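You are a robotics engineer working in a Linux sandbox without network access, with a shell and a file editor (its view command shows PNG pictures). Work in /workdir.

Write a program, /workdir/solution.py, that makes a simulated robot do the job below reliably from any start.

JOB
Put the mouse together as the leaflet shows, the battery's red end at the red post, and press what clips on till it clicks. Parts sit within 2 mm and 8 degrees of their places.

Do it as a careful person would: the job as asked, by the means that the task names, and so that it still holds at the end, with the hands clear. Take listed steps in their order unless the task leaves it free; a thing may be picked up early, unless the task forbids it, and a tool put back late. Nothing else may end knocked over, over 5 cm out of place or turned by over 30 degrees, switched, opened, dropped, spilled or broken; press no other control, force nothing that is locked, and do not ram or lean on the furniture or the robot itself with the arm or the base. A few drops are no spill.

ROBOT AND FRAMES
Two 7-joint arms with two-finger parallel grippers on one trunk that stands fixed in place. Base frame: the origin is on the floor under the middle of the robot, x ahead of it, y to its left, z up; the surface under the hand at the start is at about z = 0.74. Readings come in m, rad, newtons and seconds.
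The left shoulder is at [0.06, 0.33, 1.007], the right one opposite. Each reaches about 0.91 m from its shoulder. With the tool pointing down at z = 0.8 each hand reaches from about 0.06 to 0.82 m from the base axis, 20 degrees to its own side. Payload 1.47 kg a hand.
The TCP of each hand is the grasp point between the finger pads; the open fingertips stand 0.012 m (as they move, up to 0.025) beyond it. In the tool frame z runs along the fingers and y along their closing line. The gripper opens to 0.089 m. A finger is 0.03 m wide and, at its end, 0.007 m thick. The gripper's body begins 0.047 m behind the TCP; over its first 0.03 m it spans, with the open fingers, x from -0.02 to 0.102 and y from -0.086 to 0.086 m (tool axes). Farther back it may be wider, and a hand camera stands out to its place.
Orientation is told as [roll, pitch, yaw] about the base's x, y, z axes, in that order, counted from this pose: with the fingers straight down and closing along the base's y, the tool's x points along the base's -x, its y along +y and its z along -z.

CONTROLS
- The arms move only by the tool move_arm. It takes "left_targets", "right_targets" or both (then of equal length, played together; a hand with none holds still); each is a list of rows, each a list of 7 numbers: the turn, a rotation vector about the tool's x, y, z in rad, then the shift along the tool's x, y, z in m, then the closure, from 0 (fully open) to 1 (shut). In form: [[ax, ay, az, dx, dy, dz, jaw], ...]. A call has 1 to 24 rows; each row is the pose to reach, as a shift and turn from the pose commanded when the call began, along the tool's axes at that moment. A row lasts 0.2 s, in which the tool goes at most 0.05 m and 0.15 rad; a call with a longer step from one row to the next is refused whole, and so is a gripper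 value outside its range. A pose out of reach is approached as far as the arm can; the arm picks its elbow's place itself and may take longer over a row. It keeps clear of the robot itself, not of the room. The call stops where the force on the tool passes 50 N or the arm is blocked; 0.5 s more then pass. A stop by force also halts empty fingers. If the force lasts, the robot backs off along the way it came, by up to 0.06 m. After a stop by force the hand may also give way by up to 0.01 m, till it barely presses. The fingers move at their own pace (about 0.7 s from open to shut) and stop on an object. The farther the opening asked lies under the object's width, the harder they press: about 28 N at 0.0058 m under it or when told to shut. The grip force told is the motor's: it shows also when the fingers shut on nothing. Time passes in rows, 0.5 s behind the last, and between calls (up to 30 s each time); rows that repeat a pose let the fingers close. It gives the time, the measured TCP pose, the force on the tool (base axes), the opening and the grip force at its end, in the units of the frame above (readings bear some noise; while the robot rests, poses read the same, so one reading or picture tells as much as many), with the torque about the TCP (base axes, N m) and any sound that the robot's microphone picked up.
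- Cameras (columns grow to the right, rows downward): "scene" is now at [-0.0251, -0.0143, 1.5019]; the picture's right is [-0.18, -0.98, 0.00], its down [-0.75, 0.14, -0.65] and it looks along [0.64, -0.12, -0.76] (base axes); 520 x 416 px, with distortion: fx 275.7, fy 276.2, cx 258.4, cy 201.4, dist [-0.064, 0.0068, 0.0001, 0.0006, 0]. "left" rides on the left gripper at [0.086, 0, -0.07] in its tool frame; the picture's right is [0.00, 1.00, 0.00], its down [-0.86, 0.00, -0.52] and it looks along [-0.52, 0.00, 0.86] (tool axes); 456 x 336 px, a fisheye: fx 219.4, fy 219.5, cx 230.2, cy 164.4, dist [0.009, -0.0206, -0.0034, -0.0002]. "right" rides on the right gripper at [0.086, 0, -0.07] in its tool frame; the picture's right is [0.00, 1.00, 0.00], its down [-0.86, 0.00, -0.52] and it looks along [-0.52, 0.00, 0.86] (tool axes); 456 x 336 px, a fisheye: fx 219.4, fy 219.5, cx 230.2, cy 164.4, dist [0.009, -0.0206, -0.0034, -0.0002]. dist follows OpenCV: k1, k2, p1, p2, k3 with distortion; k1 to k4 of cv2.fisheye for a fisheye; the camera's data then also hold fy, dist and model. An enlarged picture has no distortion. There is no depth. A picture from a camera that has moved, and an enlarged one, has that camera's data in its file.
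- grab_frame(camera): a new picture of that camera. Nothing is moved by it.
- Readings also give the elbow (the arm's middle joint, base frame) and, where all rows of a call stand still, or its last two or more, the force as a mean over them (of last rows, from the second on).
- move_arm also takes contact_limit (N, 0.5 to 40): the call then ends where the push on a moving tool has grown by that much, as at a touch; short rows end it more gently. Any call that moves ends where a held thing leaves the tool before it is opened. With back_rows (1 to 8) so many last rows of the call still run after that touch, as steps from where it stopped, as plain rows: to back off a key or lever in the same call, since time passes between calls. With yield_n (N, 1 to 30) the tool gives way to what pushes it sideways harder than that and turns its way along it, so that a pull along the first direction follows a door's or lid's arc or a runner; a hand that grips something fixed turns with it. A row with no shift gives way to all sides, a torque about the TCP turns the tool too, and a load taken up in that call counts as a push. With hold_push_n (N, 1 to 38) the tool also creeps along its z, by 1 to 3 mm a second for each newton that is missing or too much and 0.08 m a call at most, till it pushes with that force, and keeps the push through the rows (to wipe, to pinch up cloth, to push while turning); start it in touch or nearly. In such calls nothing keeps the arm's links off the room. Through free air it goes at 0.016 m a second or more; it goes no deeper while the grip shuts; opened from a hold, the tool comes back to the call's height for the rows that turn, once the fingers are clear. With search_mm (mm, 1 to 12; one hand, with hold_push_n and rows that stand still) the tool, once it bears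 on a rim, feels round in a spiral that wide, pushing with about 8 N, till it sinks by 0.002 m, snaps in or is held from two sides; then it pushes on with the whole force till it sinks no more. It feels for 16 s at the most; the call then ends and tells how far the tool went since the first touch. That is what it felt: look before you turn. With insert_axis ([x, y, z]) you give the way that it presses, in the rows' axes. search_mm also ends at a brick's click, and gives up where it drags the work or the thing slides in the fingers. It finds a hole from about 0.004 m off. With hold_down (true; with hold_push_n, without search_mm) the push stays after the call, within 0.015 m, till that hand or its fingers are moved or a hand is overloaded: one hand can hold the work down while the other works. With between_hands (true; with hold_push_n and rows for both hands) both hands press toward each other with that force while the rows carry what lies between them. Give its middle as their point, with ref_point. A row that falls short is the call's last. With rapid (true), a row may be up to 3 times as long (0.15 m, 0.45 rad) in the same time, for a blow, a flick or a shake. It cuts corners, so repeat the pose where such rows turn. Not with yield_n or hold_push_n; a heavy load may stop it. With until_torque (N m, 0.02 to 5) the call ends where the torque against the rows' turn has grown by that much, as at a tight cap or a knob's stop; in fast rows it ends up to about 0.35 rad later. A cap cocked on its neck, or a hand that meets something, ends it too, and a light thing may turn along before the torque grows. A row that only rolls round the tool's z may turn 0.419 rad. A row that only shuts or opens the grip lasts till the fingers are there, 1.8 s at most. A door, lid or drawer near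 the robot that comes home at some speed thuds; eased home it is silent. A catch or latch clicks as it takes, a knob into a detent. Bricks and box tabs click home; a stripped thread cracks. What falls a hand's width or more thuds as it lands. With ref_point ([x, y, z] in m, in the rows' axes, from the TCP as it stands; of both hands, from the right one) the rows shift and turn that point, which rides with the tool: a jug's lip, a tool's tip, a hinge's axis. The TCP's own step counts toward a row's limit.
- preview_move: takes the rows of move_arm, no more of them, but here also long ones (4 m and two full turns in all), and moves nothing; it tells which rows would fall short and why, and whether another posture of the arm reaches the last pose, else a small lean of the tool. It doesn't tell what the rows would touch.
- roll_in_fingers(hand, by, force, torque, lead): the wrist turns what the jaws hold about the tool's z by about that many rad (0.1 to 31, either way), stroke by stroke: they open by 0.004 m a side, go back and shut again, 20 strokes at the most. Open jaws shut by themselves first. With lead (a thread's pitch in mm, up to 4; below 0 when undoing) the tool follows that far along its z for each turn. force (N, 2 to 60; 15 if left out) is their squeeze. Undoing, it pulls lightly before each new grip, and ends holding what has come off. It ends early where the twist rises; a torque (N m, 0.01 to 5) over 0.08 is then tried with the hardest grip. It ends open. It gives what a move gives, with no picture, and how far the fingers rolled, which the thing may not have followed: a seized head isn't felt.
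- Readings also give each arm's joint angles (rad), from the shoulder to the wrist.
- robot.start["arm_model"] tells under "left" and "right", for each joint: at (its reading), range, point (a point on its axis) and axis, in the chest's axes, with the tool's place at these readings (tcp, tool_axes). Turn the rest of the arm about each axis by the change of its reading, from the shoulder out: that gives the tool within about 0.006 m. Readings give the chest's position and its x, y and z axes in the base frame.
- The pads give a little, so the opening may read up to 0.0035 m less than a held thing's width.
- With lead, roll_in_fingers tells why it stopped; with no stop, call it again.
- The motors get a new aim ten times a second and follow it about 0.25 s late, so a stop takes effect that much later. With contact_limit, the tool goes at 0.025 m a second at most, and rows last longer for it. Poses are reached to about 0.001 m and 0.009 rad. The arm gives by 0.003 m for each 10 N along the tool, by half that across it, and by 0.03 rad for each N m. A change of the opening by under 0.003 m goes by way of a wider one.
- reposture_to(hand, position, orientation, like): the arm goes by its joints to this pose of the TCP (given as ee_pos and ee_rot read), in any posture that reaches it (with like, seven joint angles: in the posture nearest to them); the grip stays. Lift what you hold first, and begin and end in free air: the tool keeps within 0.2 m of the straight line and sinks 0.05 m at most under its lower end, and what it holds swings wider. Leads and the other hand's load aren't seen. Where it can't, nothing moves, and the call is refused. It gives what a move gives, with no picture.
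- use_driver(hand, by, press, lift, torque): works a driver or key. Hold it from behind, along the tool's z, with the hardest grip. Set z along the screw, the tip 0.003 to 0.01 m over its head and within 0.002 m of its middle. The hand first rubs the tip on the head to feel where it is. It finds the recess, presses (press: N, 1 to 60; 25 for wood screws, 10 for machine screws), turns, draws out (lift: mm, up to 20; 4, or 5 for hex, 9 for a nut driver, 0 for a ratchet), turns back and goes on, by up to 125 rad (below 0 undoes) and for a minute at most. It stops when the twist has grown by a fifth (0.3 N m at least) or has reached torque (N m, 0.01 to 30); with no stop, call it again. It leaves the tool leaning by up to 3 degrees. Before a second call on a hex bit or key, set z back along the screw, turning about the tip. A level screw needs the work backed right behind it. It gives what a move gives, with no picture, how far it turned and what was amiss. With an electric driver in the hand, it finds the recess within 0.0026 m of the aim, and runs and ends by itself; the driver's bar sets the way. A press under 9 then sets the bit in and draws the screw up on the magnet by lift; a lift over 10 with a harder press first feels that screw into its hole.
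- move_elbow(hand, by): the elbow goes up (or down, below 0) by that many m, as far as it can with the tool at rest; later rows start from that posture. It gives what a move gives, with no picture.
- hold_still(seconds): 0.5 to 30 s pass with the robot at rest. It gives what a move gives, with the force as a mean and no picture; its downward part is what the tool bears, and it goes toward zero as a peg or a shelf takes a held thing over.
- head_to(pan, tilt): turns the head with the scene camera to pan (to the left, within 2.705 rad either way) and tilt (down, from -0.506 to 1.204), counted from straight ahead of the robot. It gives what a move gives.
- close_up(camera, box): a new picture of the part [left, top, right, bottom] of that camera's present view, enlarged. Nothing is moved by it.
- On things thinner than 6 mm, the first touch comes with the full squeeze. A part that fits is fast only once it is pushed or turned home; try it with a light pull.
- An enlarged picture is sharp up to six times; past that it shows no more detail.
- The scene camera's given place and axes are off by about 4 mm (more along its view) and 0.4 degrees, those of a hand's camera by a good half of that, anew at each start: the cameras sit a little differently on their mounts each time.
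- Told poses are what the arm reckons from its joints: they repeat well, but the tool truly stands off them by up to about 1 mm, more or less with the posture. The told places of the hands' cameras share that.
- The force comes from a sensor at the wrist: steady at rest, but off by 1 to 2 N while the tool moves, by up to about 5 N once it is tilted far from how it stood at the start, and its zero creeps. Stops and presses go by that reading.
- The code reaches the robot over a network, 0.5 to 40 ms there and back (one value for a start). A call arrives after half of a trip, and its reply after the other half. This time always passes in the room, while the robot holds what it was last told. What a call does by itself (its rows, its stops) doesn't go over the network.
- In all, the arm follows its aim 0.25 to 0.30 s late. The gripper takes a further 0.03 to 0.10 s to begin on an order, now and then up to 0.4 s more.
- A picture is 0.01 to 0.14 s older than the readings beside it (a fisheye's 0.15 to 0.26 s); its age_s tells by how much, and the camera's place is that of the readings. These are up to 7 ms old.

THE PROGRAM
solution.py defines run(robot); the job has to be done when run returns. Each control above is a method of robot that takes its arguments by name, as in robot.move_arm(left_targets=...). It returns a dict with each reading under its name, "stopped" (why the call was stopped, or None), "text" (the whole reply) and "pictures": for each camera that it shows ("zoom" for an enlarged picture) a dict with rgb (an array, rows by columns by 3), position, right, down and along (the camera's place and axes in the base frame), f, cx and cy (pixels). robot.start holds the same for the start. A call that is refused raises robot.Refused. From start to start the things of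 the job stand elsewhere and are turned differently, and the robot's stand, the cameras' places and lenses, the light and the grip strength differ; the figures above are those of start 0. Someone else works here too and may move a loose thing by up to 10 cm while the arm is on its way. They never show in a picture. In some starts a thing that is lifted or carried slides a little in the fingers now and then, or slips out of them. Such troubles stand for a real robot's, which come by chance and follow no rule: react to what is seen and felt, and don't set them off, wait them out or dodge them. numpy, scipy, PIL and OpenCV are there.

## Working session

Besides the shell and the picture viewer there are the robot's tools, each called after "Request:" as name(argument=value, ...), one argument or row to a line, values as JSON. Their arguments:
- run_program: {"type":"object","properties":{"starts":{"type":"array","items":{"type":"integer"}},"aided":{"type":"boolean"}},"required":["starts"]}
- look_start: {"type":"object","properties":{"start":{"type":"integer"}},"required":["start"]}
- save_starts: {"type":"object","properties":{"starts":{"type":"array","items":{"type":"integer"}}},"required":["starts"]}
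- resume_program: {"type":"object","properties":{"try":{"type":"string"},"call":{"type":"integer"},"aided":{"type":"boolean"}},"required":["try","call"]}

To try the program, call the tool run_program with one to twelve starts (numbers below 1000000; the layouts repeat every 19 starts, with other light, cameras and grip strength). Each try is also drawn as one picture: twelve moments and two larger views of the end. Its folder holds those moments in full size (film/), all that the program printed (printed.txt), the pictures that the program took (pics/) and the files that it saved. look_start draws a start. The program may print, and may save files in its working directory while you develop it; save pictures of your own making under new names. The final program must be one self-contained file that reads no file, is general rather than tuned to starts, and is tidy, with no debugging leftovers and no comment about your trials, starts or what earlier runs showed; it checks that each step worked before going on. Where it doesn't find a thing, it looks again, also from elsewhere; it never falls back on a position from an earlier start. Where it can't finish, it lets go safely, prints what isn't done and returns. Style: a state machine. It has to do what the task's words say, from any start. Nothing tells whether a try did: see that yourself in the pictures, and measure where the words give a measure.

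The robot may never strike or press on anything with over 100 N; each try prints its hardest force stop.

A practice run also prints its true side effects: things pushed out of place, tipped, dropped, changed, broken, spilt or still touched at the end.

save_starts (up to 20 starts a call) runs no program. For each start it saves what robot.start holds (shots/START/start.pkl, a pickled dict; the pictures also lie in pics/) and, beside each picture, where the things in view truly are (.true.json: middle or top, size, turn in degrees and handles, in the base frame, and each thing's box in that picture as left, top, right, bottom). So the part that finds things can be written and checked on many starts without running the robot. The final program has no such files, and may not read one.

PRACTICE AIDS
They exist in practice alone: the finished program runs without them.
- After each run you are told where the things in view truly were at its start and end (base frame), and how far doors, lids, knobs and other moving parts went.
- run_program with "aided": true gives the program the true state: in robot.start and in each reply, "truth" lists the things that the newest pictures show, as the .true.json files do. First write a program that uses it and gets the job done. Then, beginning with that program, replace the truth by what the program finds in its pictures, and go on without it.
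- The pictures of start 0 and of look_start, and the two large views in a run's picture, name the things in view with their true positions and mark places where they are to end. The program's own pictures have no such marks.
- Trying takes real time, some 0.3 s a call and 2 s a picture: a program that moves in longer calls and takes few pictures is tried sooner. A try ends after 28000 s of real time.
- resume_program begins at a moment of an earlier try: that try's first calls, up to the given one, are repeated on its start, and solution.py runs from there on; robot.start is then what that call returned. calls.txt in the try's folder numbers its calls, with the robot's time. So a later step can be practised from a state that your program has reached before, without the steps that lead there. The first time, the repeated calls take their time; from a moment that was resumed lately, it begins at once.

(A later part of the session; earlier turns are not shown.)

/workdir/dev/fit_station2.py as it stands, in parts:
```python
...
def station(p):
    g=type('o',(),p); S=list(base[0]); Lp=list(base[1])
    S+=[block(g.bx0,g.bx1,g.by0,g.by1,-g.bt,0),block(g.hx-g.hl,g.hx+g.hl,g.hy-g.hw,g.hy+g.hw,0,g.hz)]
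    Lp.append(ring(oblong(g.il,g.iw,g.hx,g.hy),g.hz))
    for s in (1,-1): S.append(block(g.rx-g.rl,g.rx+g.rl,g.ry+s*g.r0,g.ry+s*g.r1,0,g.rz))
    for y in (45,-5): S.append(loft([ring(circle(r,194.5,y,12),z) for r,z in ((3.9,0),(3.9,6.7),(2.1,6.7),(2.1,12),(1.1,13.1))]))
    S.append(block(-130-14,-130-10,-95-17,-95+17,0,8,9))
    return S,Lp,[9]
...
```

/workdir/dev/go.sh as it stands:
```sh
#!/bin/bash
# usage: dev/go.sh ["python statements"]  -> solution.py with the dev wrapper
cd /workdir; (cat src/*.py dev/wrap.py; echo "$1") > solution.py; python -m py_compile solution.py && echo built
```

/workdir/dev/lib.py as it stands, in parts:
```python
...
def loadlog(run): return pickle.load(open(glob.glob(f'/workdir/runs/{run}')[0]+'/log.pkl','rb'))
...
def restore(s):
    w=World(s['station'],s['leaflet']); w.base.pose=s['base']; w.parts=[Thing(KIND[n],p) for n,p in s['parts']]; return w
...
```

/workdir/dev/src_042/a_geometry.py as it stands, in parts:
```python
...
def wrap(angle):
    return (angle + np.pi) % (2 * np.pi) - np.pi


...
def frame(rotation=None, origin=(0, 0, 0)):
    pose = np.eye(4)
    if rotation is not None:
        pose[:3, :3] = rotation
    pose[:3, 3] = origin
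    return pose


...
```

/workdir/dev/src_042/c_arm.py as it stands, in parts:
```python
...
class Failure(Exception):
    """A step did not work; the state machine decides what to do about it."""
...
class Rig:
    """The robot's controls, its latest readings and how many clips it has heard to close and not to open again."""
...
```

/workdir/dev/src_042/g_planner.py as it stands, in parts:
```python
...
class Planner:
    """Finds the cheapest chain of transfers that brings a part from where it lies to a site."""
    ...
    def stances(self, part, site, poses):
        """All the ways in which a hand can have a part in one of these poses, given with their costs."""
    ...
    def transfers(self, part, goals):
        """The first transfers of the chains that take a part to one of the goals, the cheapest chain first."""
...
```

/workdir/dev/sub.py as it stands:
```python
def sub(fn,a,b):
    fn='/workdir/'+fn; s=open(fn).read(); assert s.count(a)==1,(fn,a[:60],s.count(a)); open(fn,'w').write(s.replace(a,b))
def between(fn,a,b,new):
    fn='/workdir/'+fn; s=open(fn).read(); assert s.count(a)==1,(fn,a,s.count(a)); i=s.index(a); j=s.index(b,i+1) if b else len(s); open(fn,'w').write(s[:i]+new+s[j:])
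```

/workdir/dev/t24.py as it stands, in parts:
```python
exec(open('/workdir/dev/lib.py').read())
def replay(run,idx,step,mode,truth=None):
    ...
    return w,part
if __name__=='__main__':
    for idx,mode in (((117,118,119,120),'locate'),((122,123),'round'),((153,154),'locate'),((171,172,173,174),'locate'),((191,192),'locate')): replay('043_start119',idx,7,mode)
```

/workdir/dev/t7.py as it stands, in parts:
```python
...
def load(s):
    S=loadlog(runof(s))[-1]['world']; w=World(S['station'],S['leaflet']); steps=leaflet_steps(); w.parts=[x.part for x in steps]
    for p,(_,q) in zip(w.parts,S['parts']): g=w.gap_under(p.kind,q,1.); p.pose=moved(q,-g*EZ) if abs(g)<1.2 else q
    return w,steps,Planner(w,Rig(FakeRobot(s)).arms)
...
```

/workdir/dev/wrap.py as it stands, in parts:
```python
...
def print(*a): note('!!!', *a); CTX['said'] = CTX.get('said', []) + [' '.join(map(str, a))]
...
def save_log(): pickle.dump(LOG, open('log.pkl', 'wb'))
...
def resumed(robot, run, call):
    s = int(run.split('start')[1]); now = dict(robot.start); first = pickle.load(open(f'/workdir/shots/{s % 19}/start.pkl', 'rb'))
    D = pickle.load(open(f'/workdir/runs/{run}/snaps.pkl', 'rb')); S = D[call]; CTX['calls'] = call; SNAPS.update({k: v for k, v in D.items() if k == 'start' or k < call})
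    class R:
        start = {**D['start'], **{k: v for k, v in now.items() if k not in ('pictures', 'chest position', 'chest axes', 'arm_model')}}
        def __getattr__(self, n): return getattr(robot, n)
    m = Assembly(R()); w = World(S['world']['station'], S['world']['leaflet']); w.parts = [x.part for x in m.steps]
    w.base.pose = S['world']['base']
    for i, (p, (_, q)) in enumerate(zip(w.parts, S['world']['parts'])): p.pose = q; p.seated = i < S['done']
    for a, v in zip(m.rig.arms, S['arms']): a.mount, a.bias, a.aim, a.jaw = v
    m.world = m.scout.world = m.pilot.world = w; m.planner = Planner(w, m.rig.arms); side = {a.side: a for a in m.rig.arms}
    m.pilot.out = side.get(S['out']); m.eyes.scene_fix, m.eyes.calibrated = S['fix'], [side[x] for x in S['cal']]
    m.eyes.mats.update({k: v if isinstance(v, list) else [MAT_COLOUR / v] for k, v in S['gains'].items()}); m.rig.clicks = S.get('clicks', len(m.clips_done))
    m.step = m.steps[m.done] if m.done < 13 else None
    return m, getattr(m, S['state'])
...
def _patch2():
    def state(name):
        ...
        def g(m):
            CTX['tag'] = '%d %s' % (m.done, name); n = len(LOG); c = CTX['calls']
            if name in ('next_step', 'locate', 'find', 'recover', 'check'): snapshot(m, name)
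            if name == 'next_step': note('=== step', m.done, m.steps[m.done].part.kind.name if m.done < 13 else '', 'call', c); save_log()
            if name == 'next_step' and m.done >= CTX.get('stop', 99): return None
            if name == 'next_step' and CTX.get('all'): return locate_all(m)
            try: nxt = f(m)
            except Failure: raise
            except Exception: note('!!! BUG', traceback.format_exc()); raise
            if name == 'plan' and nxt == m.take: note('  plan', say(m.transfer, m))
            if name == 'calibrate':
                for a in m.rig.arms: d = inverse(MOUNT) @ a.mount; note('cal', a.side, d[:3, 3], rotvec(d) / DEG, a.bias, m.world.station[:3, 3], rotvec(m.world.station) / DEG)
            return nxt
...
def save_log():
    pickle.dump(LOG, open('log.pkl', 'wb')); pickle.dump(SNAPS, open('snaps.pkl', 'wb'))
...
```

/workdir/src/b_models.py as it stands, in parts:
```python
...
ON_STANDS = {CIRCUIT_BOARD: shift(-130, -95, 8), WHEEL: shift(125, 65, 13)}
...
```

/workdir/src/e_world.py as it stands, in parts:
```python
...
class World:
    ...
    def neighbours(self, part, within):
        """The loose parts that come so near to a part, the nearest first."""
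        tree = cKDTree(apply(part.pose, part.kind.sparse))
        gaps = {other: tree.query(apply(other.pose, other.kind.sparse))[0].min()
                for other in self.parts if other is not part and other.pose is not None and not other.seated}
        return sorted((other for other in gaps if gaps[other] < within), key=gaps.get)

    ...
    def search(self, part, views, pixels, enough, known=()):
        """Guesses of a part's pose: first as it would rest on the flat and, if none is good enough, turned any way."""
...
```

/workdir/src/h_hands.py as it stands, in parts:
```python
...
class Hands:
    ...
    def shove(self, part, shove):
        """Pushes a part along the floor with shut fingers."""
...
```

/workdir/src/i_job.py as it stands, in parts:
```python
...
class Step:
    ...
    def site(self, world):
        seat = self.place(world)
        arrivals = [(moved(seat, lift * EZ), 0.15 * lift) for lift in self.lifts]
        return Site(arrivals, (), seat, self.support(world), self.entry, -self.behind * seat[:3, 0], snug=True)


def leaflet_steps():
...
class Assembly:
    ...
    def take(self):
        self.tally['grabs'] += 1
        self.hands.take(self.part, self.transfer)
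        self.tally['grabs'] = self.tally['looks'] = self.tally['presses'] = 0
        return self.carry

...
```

```bash
cd /workdir && cat src/g_planner.py
```

```text
# ---------------------------------------------------------------- planning the grips

OFFSETS = np.arange(-22., 22.5)  # of the fingers, sideways from the middle of what they pinch
DEPTHS = np.arange(0, 13, 0.5)  # of the fingers, beyond the least that holds
LEAST_OVERLAP = 1.7
# Room kept round the fingers, how far each stands off the part while open, and what it costs to have no more.
MARGINS = ((2.5, 3., 0.), (1.6, 2., 0.3), (1., 1.4, 0.8), (0.6, 1., 1.6), (0.25, 0.7, 3.), (-0.3, 0.5, 6.))
HAND_MARGIN = 4.
HOVER = 30.
MAT_ROWS = np.arange(-135, 61, 10)
TRANSFER_COST = 3.
STEEPEST_LEAN = 76 * DEG

Grip = collections.namedtuple('Grip', 'pose width costs')
Stance = collections.namedtuple('Stance', 'site pose grip costs margins reach')
Transfer = collections.namedtuple('Transfer', 'arm held width source target site gaps cost')
Shove = collections.namedtuple('Shove', 'arm start sweep outcome')


class Site:
    """A place for a part: the poses in which it can be let go there and is taken again, each with a cost.

    The site is on a support.  A part starts into it at the entry height over its pose at rest; till then it keeps aside.
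    """

    def __init__(self, arrivals=(), departures=(), rest=None, support=None, entry=5., aside=np.zeros(3), snug=False):
        self.arrivals, self.departures, self.rest = arrivals, departures, rest
        self.support, self.entry, self.aside, self.snug = support, entry, aside, snug


def depth_limits(points, boxes, margin):
    """For each offset, how far the boxes can go along z before a point comes within the margin of them."""
    limits = np.full(len(OFFSETS), np.inf)
    x, y, z = points.T
    for low, high in boxes:
        middle, half = (low[0] + high[0]) / 2, (high[0] - low[0]) / 2 + margin
        near = (y > low[1] - margin) & (y < high[1] + margin) & (z < high[2] + margin + DEPTHS[-1])
        near &= np.abs(x - middle) < half + OFFSETS[-1]
        if near.any():
            lowest = np.full(2001, np.inf)
            np.minimum.at(lowest, np.round((x[near] - middle) * 10).astype(int) + 1000, z[near])
            lowest = minimum_filter1d(lowest, 2 * int(half * 10) + 1)
            limits = np.minimum(limits, lowest[(OFFSETS * 10).astype(int) + 1000] - high[2] - margin)
    return limits


def clear_behind(points, boxes, way):
    """How far back against a way some boxes must be for all the points to lie ahead of them."""
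    crossings = np.sort((boxes[:, None] - points[:, None]) / np.where(np.abs(way) < 1e-9, 1e-9, way), axis=2)
    entry, leave = crossings[:, :, 0].max(2), crossings[:, :, 1].min(2)
    return leave[entry < leave].max(initial=-np.inf)


@functools.cache
def grips_of(kind):
    """For each way to pinch a part and each direction to come from: what each offset and depth of the fingers costs."""
    grips, symmetries = [], np.array(kind.symmetries)[:, :3, :3]
    for (axis, faces, cost), angle, side in itertools.product(kind.pinches, np.arange(36) * 10 * DEG, (1, -1)):
        along = rot(axis * angle) @ unit(np.cross(axis, EX if abs(axis[2]) > 0.9 else np.cross(axis, EZ)))
        pose = frame(np.c_[np.cross(side * axis, along), side * axis, along], np.mean([face.mean(0) for face in faces], 0))
        local = [apply(inverse(pose), face) for face in faces]
        width = abs(local[0][:, 1].mean() - local[1][:, 1].mean())
        if any(abs(grip.width - width) < 0.01 and np.abs(symmetries @ grip.pose[:3, :3] - pose[:3, :3]).max((1, 2)).min() < 0.01
               for grip in grips):
            continue
        pad_end = max(face[:, 2].min() for face in local) + LEAST_OVERLAP + DEPTHS
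        overlaps = [np.minimum(PAD_HALF - np.abs(face[:, 0] - OFFSETS[:, None, None]),
                               np.minimum(pad_end[:, None] - face[:, 2], face[:, 2] - pad_end[:, None] + PAD_LENGTH))
                    for face in local]
        overlap = np.minimum(*(face.max(2) for face in overlaps))
        covered = np.mean([np.clip(face / 2, 0, 1).mean(2) for face in overlaps], 0)
        costs = cost + 2.5 * np.exp(LEAST_OVERLAP - overlap) + 1.5 * (1 - covered) + 0.02 * np.abs(OFFSETS[:, None])
        pose = pose @ shift(z=pad_end[0] + PAD_SETBACK - tip_of(width))
        own, boxes = apply(inverse(pose), kind.cloud), hand_boxes(width)
        beside = np.concatenate([finger_boxes(width, width + 6), boxes[:4]])
        limits = np.minimum(depth_limits(own[np.abs(own[:, 1]) > width / 2 + 0.8], beside, 0.7), depth_limits(own, boxes[4:], 3))
        costs[(overlap < LEAST_OVERLAP - 0.01) | (DEPTHS > limits[:, None])] = np.inf
        if np.isfinite(costs).any():
            grips.append(Grip(pose, width, costs))
    return grips


class Planner:
    """Finds the cheapest chain of transfers that brings a part from where it lies to a site."""

    def __init__(self, world, arms):
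        self.world, self.arms = world, arms

    def floor_limits(self, tool, corners):
        """For each offset, how far some corners can go along the tool before they are on the mat or the table."""
        corners = apply(tool, corners)
        corners = corners[np.argsort(corners[:, 2])[:40]] + OFFSETS[:, None, None] * tool[:3, 0]
        to_mat = (self.world.station[2, 3] - corners[..., 2:]) / tool[2, 2]
        return ((self.world.floor(corners + to_mat * tool[:3, 2]) - corners[..., 2]) / tool[2, 2]).min(1)

    def clearance_costs(self, tool, grip, points):
        """What each offset and depth costs among the points, and which of the margins it leaves."""
        costs, margins = np.full(grip.costs.shape, np.inf), np.zeros(grip.costs.shape, int)
        over_floor = (DEPTHS - self.floor_limits(tool, finger_corners(grip.width))[:, None]) * tool[2, 2]
        allowed = np.isfinite(grip.costs) & (over_floor > -0.6)
        if allowed.any():
            local, boxes = apply(inverse(tool), points), hand_boxes(grip.width + 4)
            limits = np.minimum(depth_limits(local, boxes, HAND_MARGIN),
                                self.floor_limits(tool, corners_of(boxes)) + HAND_MARGIN / tool[2, 2])
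            allowed &= DEPTHS <= limits[:, None]
            local = local[(np.abs(local) < [42, grip.width / 2 + 20, 45]).all(1)]
            for k, (margin, gap, cost) in enumerate(MARGINS):
                if allowed.any():
                    limits = depth_limits(local, finger_boxes(grip.width - 0.6, grip.width + 2 * gap), margin)
                    free = allowed & (DEPTHS <= limits[:, None])
                    costs[free], margins[free] = cost + 0.7 * np.exp(-over_floor[free] / 0.7) - 6 * np.minimum(over_floor[free], 0), k
                    allowed &= ~free
        return costs, margins

    def stances(self, part, site, poses):
        """All the ways in which a hand can have a part in one of these poses, given with their costs."""
        kind, grips, options = part.kind, grips_of(part.kind), []
        for (pose, cost), same in itertools.product(poses, kind.symmetries):
            pose = kind.levelled(pose) @ same
            for k, grip in enumerate(grips):
                tool = pose @ grip.pose
                if -tool[2, 2] > np.cos(STEEPEST_LEAN) and tool[2, 0] > -0.68 and abs(tool[2, 1]) < 0.55:
                    options.append((pose, cost, k, tool))
        if not options:
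            return []
        reach = np.transpose([self.reach_costs(arm, [tool @ shift(z=4) for *_, tool in options]) for arm in self.arms])
        points = self.world.obstacles(apply(poses[0][0], kind.mesh.centre), part, kind.mesh.radius + 42, 330)
        found = []
        for (pose, cost, k, tool), arm_costs in zip(options, reach):
            if np.isfinite(arm_costs).any():
                costs, margins = self.clearance_costs(tool, grips[k], points)
                if np.isfinite(costs).any():
                    lean = np.arccos(min(-tool[2, 2], 1)) / (40 * DEG)
                    found.append(Stance(site, pose, k, costs + cost + 0.6 * lean ** 2 + 3 * abs(tool[2, 1]), margins, arm_costs))
        return found

    @staticmethod
    def reach_costs(arm, poses):
        joints, reached = arm.solve(poses)
        slack = np.array([arm.slack(pose) for pose in poses])
        strain = 1.5 * np.exp(-np.maximum(slack, 0) / 15) + 0.03 * joints[:, 6] ** 2 + 0.2 * joints[:, 4] ** 2
        return np.where(reached & (slack > 5), strain, np.inf)

    def cheapest(self, kind, departures, arrivals, onward):
        """For each site that a part leaves, its cheapest transfers, where going on from a site costs so much."""
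        grips, ends, found = grips_of(kind), collections.defaultdict(list), collections.defaultdict(list)
        for stance in arrivals:
            if stance.site in onward:
                ends[stance.grip].append(stance)
        for k, stances in ends.items():
            for a, arm in enumerate(self.arms):
                totals = np.array([stance.costs + stance.reach[a] + onward[stance.site] for stance in stances])
                which, least = totals.argmin(0), totals.min(0) + grips[k].costs + TRANSFER_COST
                for start in departures.get(k, ()):
                    costs = least + start.costs + start.reach[a]
                    cell = np.unravel_index(costs.argmin(), costs.shape)
                    if np.isfinite(costs[cell]):
                        end = stances[which[cell]]
                        found[start.site].append(Transfer(
                            arm, grips[k].pose @ shift(OFFSETS[cell[0]], 0, DEPTHS[cell[1]]), grips[k].width, start.pose,
                            end.pose, end.site, [MARGINS[stance.margins[cell]][1] for stance in (start, end)], costs[cell]))
        return {site: sorted(transfers, key=lambda transfer: transfer.cost) for site, transfers in found.items()}

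    def transfers(self, part, goals):
        """The first transfers of the chains that take a part to one of the goals, the cheapest chain first."""
        kind, here = part.kind, Site()
        departures, onward = collections.defaultdict(list), {goal: 0. for goal in goals}
        for stance in self.stances(part, here, [(part.pose, 0.)]):
            departures[stance.grip].append(stance)
        if not departures:
            return []
        arrivals = [stance for goal in goals for stance in self.stances(part, goal, goal.arrivals)]
        found = self.cheapest(kind, departures, arrivals, onward)
        least = min(((stance.costs + grips_of(kind)[stance.grip].costs).min() + stance.reach.min() for stance in arrivals), default=0)
        for rounds, sites in enumerate((self.open_sites, self.rim_sites, self.other_sites), 2):
            if here in found and found[here][0].cost < least + rounds * (TRANSFER_COST + 1.5):
                break
            for site in sites(part):
                stances = self.stances(part, site, site.arrivals)
                arrivals += stances
                for stance in self.stances(part, site, site.departures) if site.departures else stances:
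                    departures[stance.grip].append(stance)
            for _ in range(5):
                found = self.cheapest(kind, departures, arrivals, onward)
                onward.update({site: transfers[0].cost for site, transfers in found.items() if site is not here})
        return found.get(here, [])

    def clear_spots(self, part, rows, count):
        """Free places on the mat, on some rows along it, that are handy for both arms."""
        world = self.world
        grid = apply(world.station, list(itertools.product(np.arange(-240, 241, 10), rows, [0])))
        free = cKDTree(np.vstack([apply(thing.pose, thing.kind.sparse) for thing in world.things(part)])).query(grid)[0]
        merit = np.minimum(free, part.kind.mesh.radius + 45) - 0.15 * np.max(
            [np.linalg.norm(grid - arm.shoulder, axis=1) for arm in self.arms], 0)
        spots = []
        for _ in range(count):
            spots.append(grid[merit.argmax()])
            merit[np.linalg.norm(grid - spots[-1], axis=1) < 100] = -np.inf
        return spots

    def on_mat(self, kind, spot, down, yaw):
        attitude = self.world.station[:3, :3] @ rot(EZ * yaw) @ rot(turn_between(down, -EZ))
        middle = spot - ((kind.mesh.hull - kind.mesh.centre) @ attitude[2]).min() * EZ
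        return frame(attitude, middle - attitude @ kind.mesh.centre)

    def fits(self, part, pose):
        """Whether a part in this pose keeps clear of the other things."""
        points = np.vstack([apply(thing.pose, thing.kind.sparse) for thing in self.world.things(part)])
        return part.kind.depth(apply(inverse(pose), points[np.linalg.norm(points - pose[:3, 3], axis=1) < 90])).max(initial=-9) < -4

    def sites_at(self, part, spots, layings):
        kind = part.kind
        for spot, laying in itertools.product(spots, layings):
            for yaw in np.arange(12 // kind.folds_about(laying.down)) * 30 * DEG:
                pose, rest = (self.on_mat(kind, spot, side, yaw) for side in (laying.down, laying.rest))
                if self.fits(part, pose):
                    yield Site([(pose, laying.cost)], [(rest, 0.)] if laying.cost else (), pose)

    def open_sites(self, part):
        """Sites within the mat at which a part can be set down to be taken again."""
        return self.sites_at(part, self.clear_spots(part, MAT_ROWS, 2), [laying for laying in part.kind.layings if not laying.cost])

    def other_sites(self, part):
        """Such sites with the other sides down that the part can rest on, and those where it topples over."""
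        kind, pose, spots = part.kind, part.kind.levelled(part.pose), self.clear_spots(part, MAT_ROWS, 2)
        layings = [Laying(down, down) for down in kind.downs if all(down @ laying.down < 0.99 for laying in kind.layings)]
        if -pose[2, :3] @ kind.side_down(pose) < 0.99:
            layings.append(Laying(-pose[2, :3], kind.side_down(pose), 4.))
        toppling = [laying for laying in kind.layings if laying.cost and laying.rest @ kind.side_down(pose) < 0.5]
        yield from self.sites_at(part, spots, layings)
        yield from self.sites_at(part, [spots[0], *self.clear_spots(part, MAT_ROWS[:1], 2)], toppling)

    def rim_sites(self, part):
        """Such sites at the mat's near rim."""
        kind, world = part.kind, self.world
        for spot, laying in itertools.product(self.clear_spots(part, [MAT[2] + 5], 3), kind.layings):
            for ledge in laying.ledges:
                rim = np.cross(ledge, laying.down)
                along = rot(turn_between(laying.down, -EZ)) @ rim
                pose = self.on_mat(kind, spot, laying.down, -np.arctan2(along[1], along[0]))
                points = apply(inverse(world.station) @ pose, kind.mesh.hull)
                pose = moved(pose, (MAT[2] + laying.margin - points[points[:, 2] < 1, 1].min()) * world.station[:3, 1])
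                if self.fits(part, pose):
                    yield Site([(moved(pose, lift * EZ), 0.5 + 0.7 * lift) for lift in (0, 1, 2)], [(pose, 0.)], pose, world.board)

    def shove(self, part, skip):
        """A push that takes a part to where it is easier to grip, leaving out so many of the best; or None."""
        aims = [self.slid(part, rot(EZ * heading * DEG) @ self.world.station[:3, 0] * length)
                for heading, length in itertools.product(range(0, 360, 30), (14, 28, 50, 80))]
        aims = sorted((aim for aim in aims if aim), key=lambda aim: aim[0])
        shoves = ((cost + paddle[0], Shove(*paddle[1:], sweep, outcome)) for cost, sweep, outcome in aims
                  if (paddle := self.paddle(part, sweep)))
        shoves = sorted(itertools.islice(shoves, 5), key=lambda entry: entry[0])
        return shoves[skip % len(shoves)][1] if shoves else None

    def slid(self, part, sweep):
        """How poorly a part would lie after sliding by the sweep, the sweep and that pose; None if it cannot slide so."""
        world, kind = self.world, part.kind
        others = world.obstacles(part.middle, part, far=200)
        steps = [moved(part.pose, share * sweep) for share in np.linspace(0, 1, 7)]
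        nearness = [kind.depth(apply(inverse(pose), others)).max(initial=-60) for pose in steps]
        sunk = [(world.ground(points) > points[:, 2] + 1).mean() for points in (apply(pose, kind.sparse) for pose in steps)]
        if max(nearness) > max(nearness[0] + 0.5, -4) or max(sunk) > sunk[0] + 0.01:
            return None
        pose = kind.levelled(steps[-1])
        on_rim = np.ptp([world.floor(apply(pose, kind.sparse), grown) for grown in (-5, 5)]) > 0
        if not on_rim:
            pose = twisted(pose, turn_between(pose[:3, :3] @ kind.side_down(pose), -EZ), apply(pose, kind.mesh.centre))
            pose = moved(pose, -world.gap_under(kind, pose) * EZ)
        costs = [(stance.costs + grips_of(kind)[stance.grip].costs).min() + stance.reach.min()
                 for stance in self.stances(part, None, [(pose, 0.)])]
        ease = np.log(1e-5 + np.exp(-np.array(costs)).sum())
        return 0.02 * np.linalg.norm(sweep) + 0.05 * max(nearness[-1], -50) + 5 * on_rim - ease, sweep, pose

    def paddle(self, part, sweep):
        """The cheapest way for shut fingers to push a part by the sweep: its cost, the arm and its first pose; or None."""
        world, way, cloud = self.world, unit(sweep), apply(part.pose, part.kind.cloud)
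        others, fingers = world.obstacles(part.middle, part, 70), finger_boxes(0, 0)
        leans = [np.zeros(3)] + [rot(EZ * k * 45 * DEG) @ way * lean * DEG for k in range(8) for lean in (18, 34, 48)]
        tools = [frame(tool_axes(np.arctan2(way[1], way[0]) + heading * DEG, lean), part.middle)
                 for heading in (0, 60, 90, 120, 180, 240, 270, 300) for lean in leans]
        tools = [tool @ shift(z=-tip_of(0)) for tool in tools]
        awkward = [2 * (1 + tool[2, 2]) + 1.5 * (1 - abs(tool[:3, 1] @ way)) + 2 * abs(tool[2, 0]) for tool in tools]
        costs = np.array([self.reach_costs(arm, tools) + awkward for arm in self.arms])
        low, high, best = cloud[:, 2].min(), cloud[:, 2].max(), (np.inf,)
        for a, k in zip(*np.unravel_index(np.argsort(costs, axis=None)[:60], costs.shape)):
            arm, corners = self.arms[a], apply(tools[k], finger_corners(0))
            edge = corners[corners[:, 2] < corners[:, 2].min() + 1].mean(0)
            for height in np.linspace(low + 3, high - 0.8, 7):
                cost = costs[a, k] + 3 * ((height - low) / (high - low)) ** 2
                if cost >= best[0]:
                    break
                tool = moved(tools[k], [*(part.middle - edge)[:2], height - corners[:, 2].min()])
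                behind = clear_behind(apply(inverse(tool), cloud), fingers, way @ tool[:3, :3])
                start = moved(tool, -(behind + min(2, high - height)) * way) if behind > -np.inf else None
                if start is not None:
                    poses = [moved(start, HOVER * EZ)] + [moved(start, share * (sweep + 2 * way)) for share in np.linspace(0, 1, 5)]
                    if all(arm.slack(pose) > 4 and world.room(pose, arm.boxes(pose, 0), others) > 1 for pose in poses):
                        best = cost, arm, start
        return best if best[0] < np.inf else None
```

```bash
cd /workdir && cat > /tmp/ed.py <<'E'
exec(open('/workdir/dev/sub.py').read())
sub('dev/wrap.py',"else '', 'call', c); save_log()","else '', 'call', c, 'MB', __import__('resource').getrusage(0).ru_maxrss // 1024); save_log()")
E
python /tmp/ed.py; python - <<'E'
import pickle
S=pickle.load(open('/workdir/runs/043_start119/snaps.pkl','rb')); print([(k,v['state'],v['done']) for k,v in S.items() if k!='start' and 790<k<900])
E
cat > dev/t25.py <<'E'
exec(open('/workdir/dev/t24.py').read().split("if __name__")[0])
def arms_of(run):
    class R: start=pickle.load(open(f'/workdir/runs/{run}/snaps.pkl','rb'))['start']
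    return Rig(R()).arms
if __name__=='__main__':
    w,part=replay('043_start119',(117,118,119,120),7,'locate'); P=Planner(w,arms_of('043_start119'))
    steps=leaflet_steps()
    for s,p in zip(steps,w.parts): s.part=p
    t=time.time(); T=P.transfers(part,[steps[7].site(w)]); print(time.time()-t,[(round(x.cost,1),round(x.width,1),x.gaps) for x in T[:4]])
    import resource; print('MB',resource.getrusage(0).ru_maxrss//1024)
    if not T: print(P.shove(part,0))
E
python dev/t25.py
```

```text
[(799, 'locate', 7), (828, 'locate', 7), (856, 'recover', 7), (859, 'find', 7), (879, 'find', 7), (892, 'recover', 7), (893, 'find', 7)]
043_start119 (117, 118, 119, 120) locate OK  {2: [2.8, 2.7, 2.7]} [ 6.16 -9.15 16.39] [ 100.46   38.94 -103.94] 6s
11.38162088394165 [(np.float64(30.0), np.float64(9.0), [0.5, 3.0])]
MB 251
```

```bash
cd /workdir && dev/go.sh "RESUME=('043_start119',828); CTX.update(stop=8)"
```

```text
built
```

Request:
resume_program(
  try="043_start119",
  call=828,
  aided=true,
)

```text
start 119: the program ran to its end; ended at 1347 s after 100 calls; force stops 0; side effects: none; picture: runs/044_start119/film.png
truly, at the start (base frame, m): blue receiver middle [0.608, -0.287, 0.759], turned 97.0 degrees; brass weight middle [0.58, -0.204, 0.759], turned -172.0 degrees; mouse circuit board middle [0.572, -0.018, 0.767], turned -90.0 degrees; mouse battery middle [0.667, 0.07, 0.758], turned -55.0 degrees; white speed button middle [0.463, -0.147, 0.752], turned -136.0 degrees; pink button cover middle [0.58, -0.145, 0.761], turned -31.0 degrees; grey button cover middle [0.733, -0.336, 0.761], turned 130.0 degrees; pink palm shell middle [0.58, -0.407, 0.768], turned -2.0 degrees; blue t-shirt middle [0.569, 0.314, 0.773], its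 own corners (two of the hem, then the upper outer ends) [[0.689, 0.277, 0.746], [0.576, 0.376, 0.746], [0.557, 0.35, 0.745], [0.613, 0.239, 0.745]], the middle of its top edge [0.505, 0.338, 0.749], 20% lying open; cream basket middle [0.582, 0.32, 0.77], turned -90.0 degrees; green project board middle [0.637, -0.148, 0.753], turned -90.0 degrees; black mouse base middle [0.667, -0.148, 0.761], turned -90.0 degrees
truly, at the end (base frame, m): blue receiver middle [0.681, -0.118, 0.763], turned 91.0 degrees; brass weight middle [0.684, -0.142, 0.763], turned 168.0 degrees; brass weight middle [0.65, -0.142, 0.763], turned -146.0 degrees; yellow lens middle [0.667, -0.164, 0.762], turned 91.0 degrees; mouse circuit board middle [0.668, -0.176, 0.768], turned -89.0 degrees; grey scroll wheel middle [0.732, -0.273, 0.764], turned -90.0 degrees; mouse battery middle [0.667, -0.126, 0.762], turned -90.0 degrees; red microswitch middle [0.681, -0.18, 0.766], turned -89.0 degrees; red microswitch middle [0.655, -0.18, 0.766], turned -89.0 degrees; white speed button middle [0.463, -0.147, 0.752], turned -136.0 degrees; pink button cover middle [0.58, -0.145, 0.761], turned -31.0 degrees; grey button cover middle [0.733, -0.336, 0.761], turned 130.0 degrees; pink palm shell middle [0.58, -0.407, 0.768], turned -2.0 degrees; black mouse base middle [0.667, -0.147, 0.761], turned -89.0 degrees; green project board middle [0.637, -0.148, 0.753], turned -90.0 degrees; mouse leaflet middle [0.919, -0.156, 0.873], turned -87.0 degrees
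0
```

```bash
cd /workdir && sed -e 's/^\[ *[0-9]*\] *//' -e 's/  */ /g' -e 's/\[ /[/g' runs/044_start119/notes.txt | grep -v '^review\|^glance' | cut -c1-150
```

```text
located microswitch {2: 2.7} [10.65 -10.83 17.25] e[100.5 38.8 -103.9] gap 9.81
plan r>mat[-1. -0. -0.] c26.3 w9.0 lean 12/60 gaps [0.5, 3.0] lift 0
sight 7 take microswitch score 2.3 shift [-0.09 0.05 0.02] turn [-0.01 0.01 0.84] open 10.4
free 848 miss [-0.28 0.41 -0.03] F [-0.2 1.1 -0. ] 4.0 floor 16.7 finger -0.3 battery [-3.9 -1.9 17.7] box1
sight 7 carry microswitch score 2.9 shift [-0.05 -0.02 -0.16] turn [0.12 0.65 -0.23] open 9.1
free 861 miss [0.03 0.47 1.14] F [-0.2 1.6 1.9] 4.0 floor 6.0
located microswitch {2: 5.0} [-67.91 -138.7 6.35] e[67.7 90. -171.7] gap 0.00
plan l>SEAT c10.9 w5.7 lean 20/70 gaps [3.0, 1.4] lift 0
sight 7 take microswitch score 5.7 shift [0.27 0. 0.06] turn [0. 0.01 -0.03] open 11.7
free 885 miss [0.56 -0.39 0.86] F [0.7 -0.3 0.4] 4.0 floor 1.1
touch 886 miss [0.56 -0.29 3.36] F [0.9 -0.5 0.5] 2.0 floor 1.0
sight 7 carry microswitch score 4.2 shift [-0.11 -0.11 -0.27] turn [0.1 -2.56 -0.16] open 5.7
sight 7 carry circuit board score 0.5 shift [-0.35 0.52 0. ] turn [0. -0. -0.01] open 5.7
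call 902 heard 'snap'
free 902 miss [-0.31 0.12 1.12] F [1.4 -0.8 2.1] 4.0 floor 16.1 finger 0.3 lens [20.5 -4.7 17.4] box3
inspected {2: 3.7} [-0.43 0.53 0.79] [4.85 0.86 -0.32]
=== step 8 scroll wheel call 928 MB 234
end, cpu 27 {'n': 14, 'off': 56, 'y': -335}
```

```bash
cd /workdir && python - <<'E'
import glob,re,numpy as np,collections
rows=[]; runs=0
for f in sorted(glob.glob('runs/0[234]*/notes.txt')):
    L=open(f).read().split('\n'); 
    if not any('=== step 0' in l for l in L): continue
    runs+=1; step=None
    for i,l in enumerate(L):
        m=re.search(r'=== step (\d+)',l)
        if m: step=int(m[1])
        if '!!!' in l and ('left the tool' in l or 'slipped' in l):
            nxt=[x for x in L[i+1:i+40] if re.search(r'\]\s+located|inspected',x)]
            if nxt:
                m=re.search(r'located [a-z ]+ (?:\{.*?\} )?\[\s*([-\d.]+)\s+([-\d.]+)\s+([-\d.]+)',nxt[0])
                rows.append((f[5:-10],step,l.split('!!! ')[1].split(':')[0],m and tuple(float(x) for x in m.groups())))
print(runs,len(rows),collections.Counter((r[1],r[2]) for r in rows if r[1] not in (10,11)))
near=[r for r in rows if r[3] and abs(r[3][0])<70 and abs(r[3][1])<38]
print(len([r for r in rows if r[1] not in (10,11)]),len([r for r in rows if r[1] in (10,11)])); [print(r) for r in near]
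E
```

```text
67 84 Counter({(7, 'carry'): 4, (1, 'carry'): 3, (3, 'carry'): 3, (5, 'carry'): 2, (6, 'carry'): 2, (12, 'take'): 1, (8, 'carry'): 1, (9, 'carry'): 1, (0, 'carry'): 1})
18 66
('026_start5', 11, 'carry', (47.85, -9.6, -5.21))
('031_start36', 11, 'carry', (15.07, -14.63, -1.69))
('038_start53', 10, 'place', (-1.49, 1.96, 5.85))
('043_start116', 10, 'carry', (59.27, -26.24, 34.77))
('043_start119', 0, 'carry', (44.42, -18.37, 14.84))
```

```bash
cd /workdir && cat > /tmp/ed.py <<'E'
exec(open('/workdir/dev/sub.py').read())
between('src/i_job.py',"    def shove(self):","    def take(self):",'''    def shove(self):
        """Pushes the part to where it is easier to grip or, where that does not help, pushes away what hems it in."""
        shoves = self.tally['shoves']
        self.tally['shoves'], self.tally['grabs'] = shoves + 1, 0
        parts = collections.deque([self.part, *(other for other in self.world.neighbours(self.part, 30) if other.kind not in ON_STANDS)])
        parts.rotate(-(shoves // 3))
        for part in parts:
            shove = self.planner.shove(part, (shoves + self.tally['failures']) // 2 if part is self.part else 0)
            if shove is not None:
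                self.hands.shove(part, shove)
                return self.locate
        raise Failure(f'the {self.part.kind.name} can neither be gripped nor pushed where it lies')

''')
E
python /tmp/ed.py; cat > dev/t26.py <<'E'
exec(open('/workdir/dev/t25.py').read().split("if __name__=='__main__':\n    w,part")[0].replace("if __name__","if 0 and __name__") if 0 else open('/workdir/dev/lib.py').read())
def arms_of(run):
    class R: start=pickle.load(open(f'/workdir/runs/{run}/snaps.pkl','rb'))['start']
    return Rig(R()).arms
L=loadlog('043_start115'); w=restore(L[-1]['world'])
for p in w.parts[:4]: p.seated=True
def put(i,xyz,e): w.parts[i].pose=w.station@frame(Rotation.from_euler('xyz',e,degrees=True).as_matrix(),np.array(xyz))
put(4,(83.59,-130.77,8.9),(-108.3,0,-124.1)); put(12,(92.87,-113.01,0),(0,0,-156.8)); put(10,(21.36,-145.05,-12.55),(81.1,-4,67.1))
P=Planner(w,arms_of('043_start115')); part=w.parts[4]
for o in [part,*w.neighbours(part,30)]:
    t=time.time(); s=P.shove(o,0); print(o.kind.name,s and s.sweep@w.station[:3,:3],'%.0fs'%(time.time()-t))
    if s and o is not part:
        was,o.pose=o.pose,s.outcome; print('   then stances',len(P.stances(part,None,[(part.pose,0.)]))); o.pose=was
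E
python dev/t26.py; dev/go.sh "CTX.update(drop=0.3, span=(0.35,1), most=1, seed=1)"
```

```text
lens None 181s
palm shell [ 24.25 -14.    -0.  ] 8s
   then stances 20
pink cover [-7.   12.12  0.  ] 4s
   then stances 0
built
```

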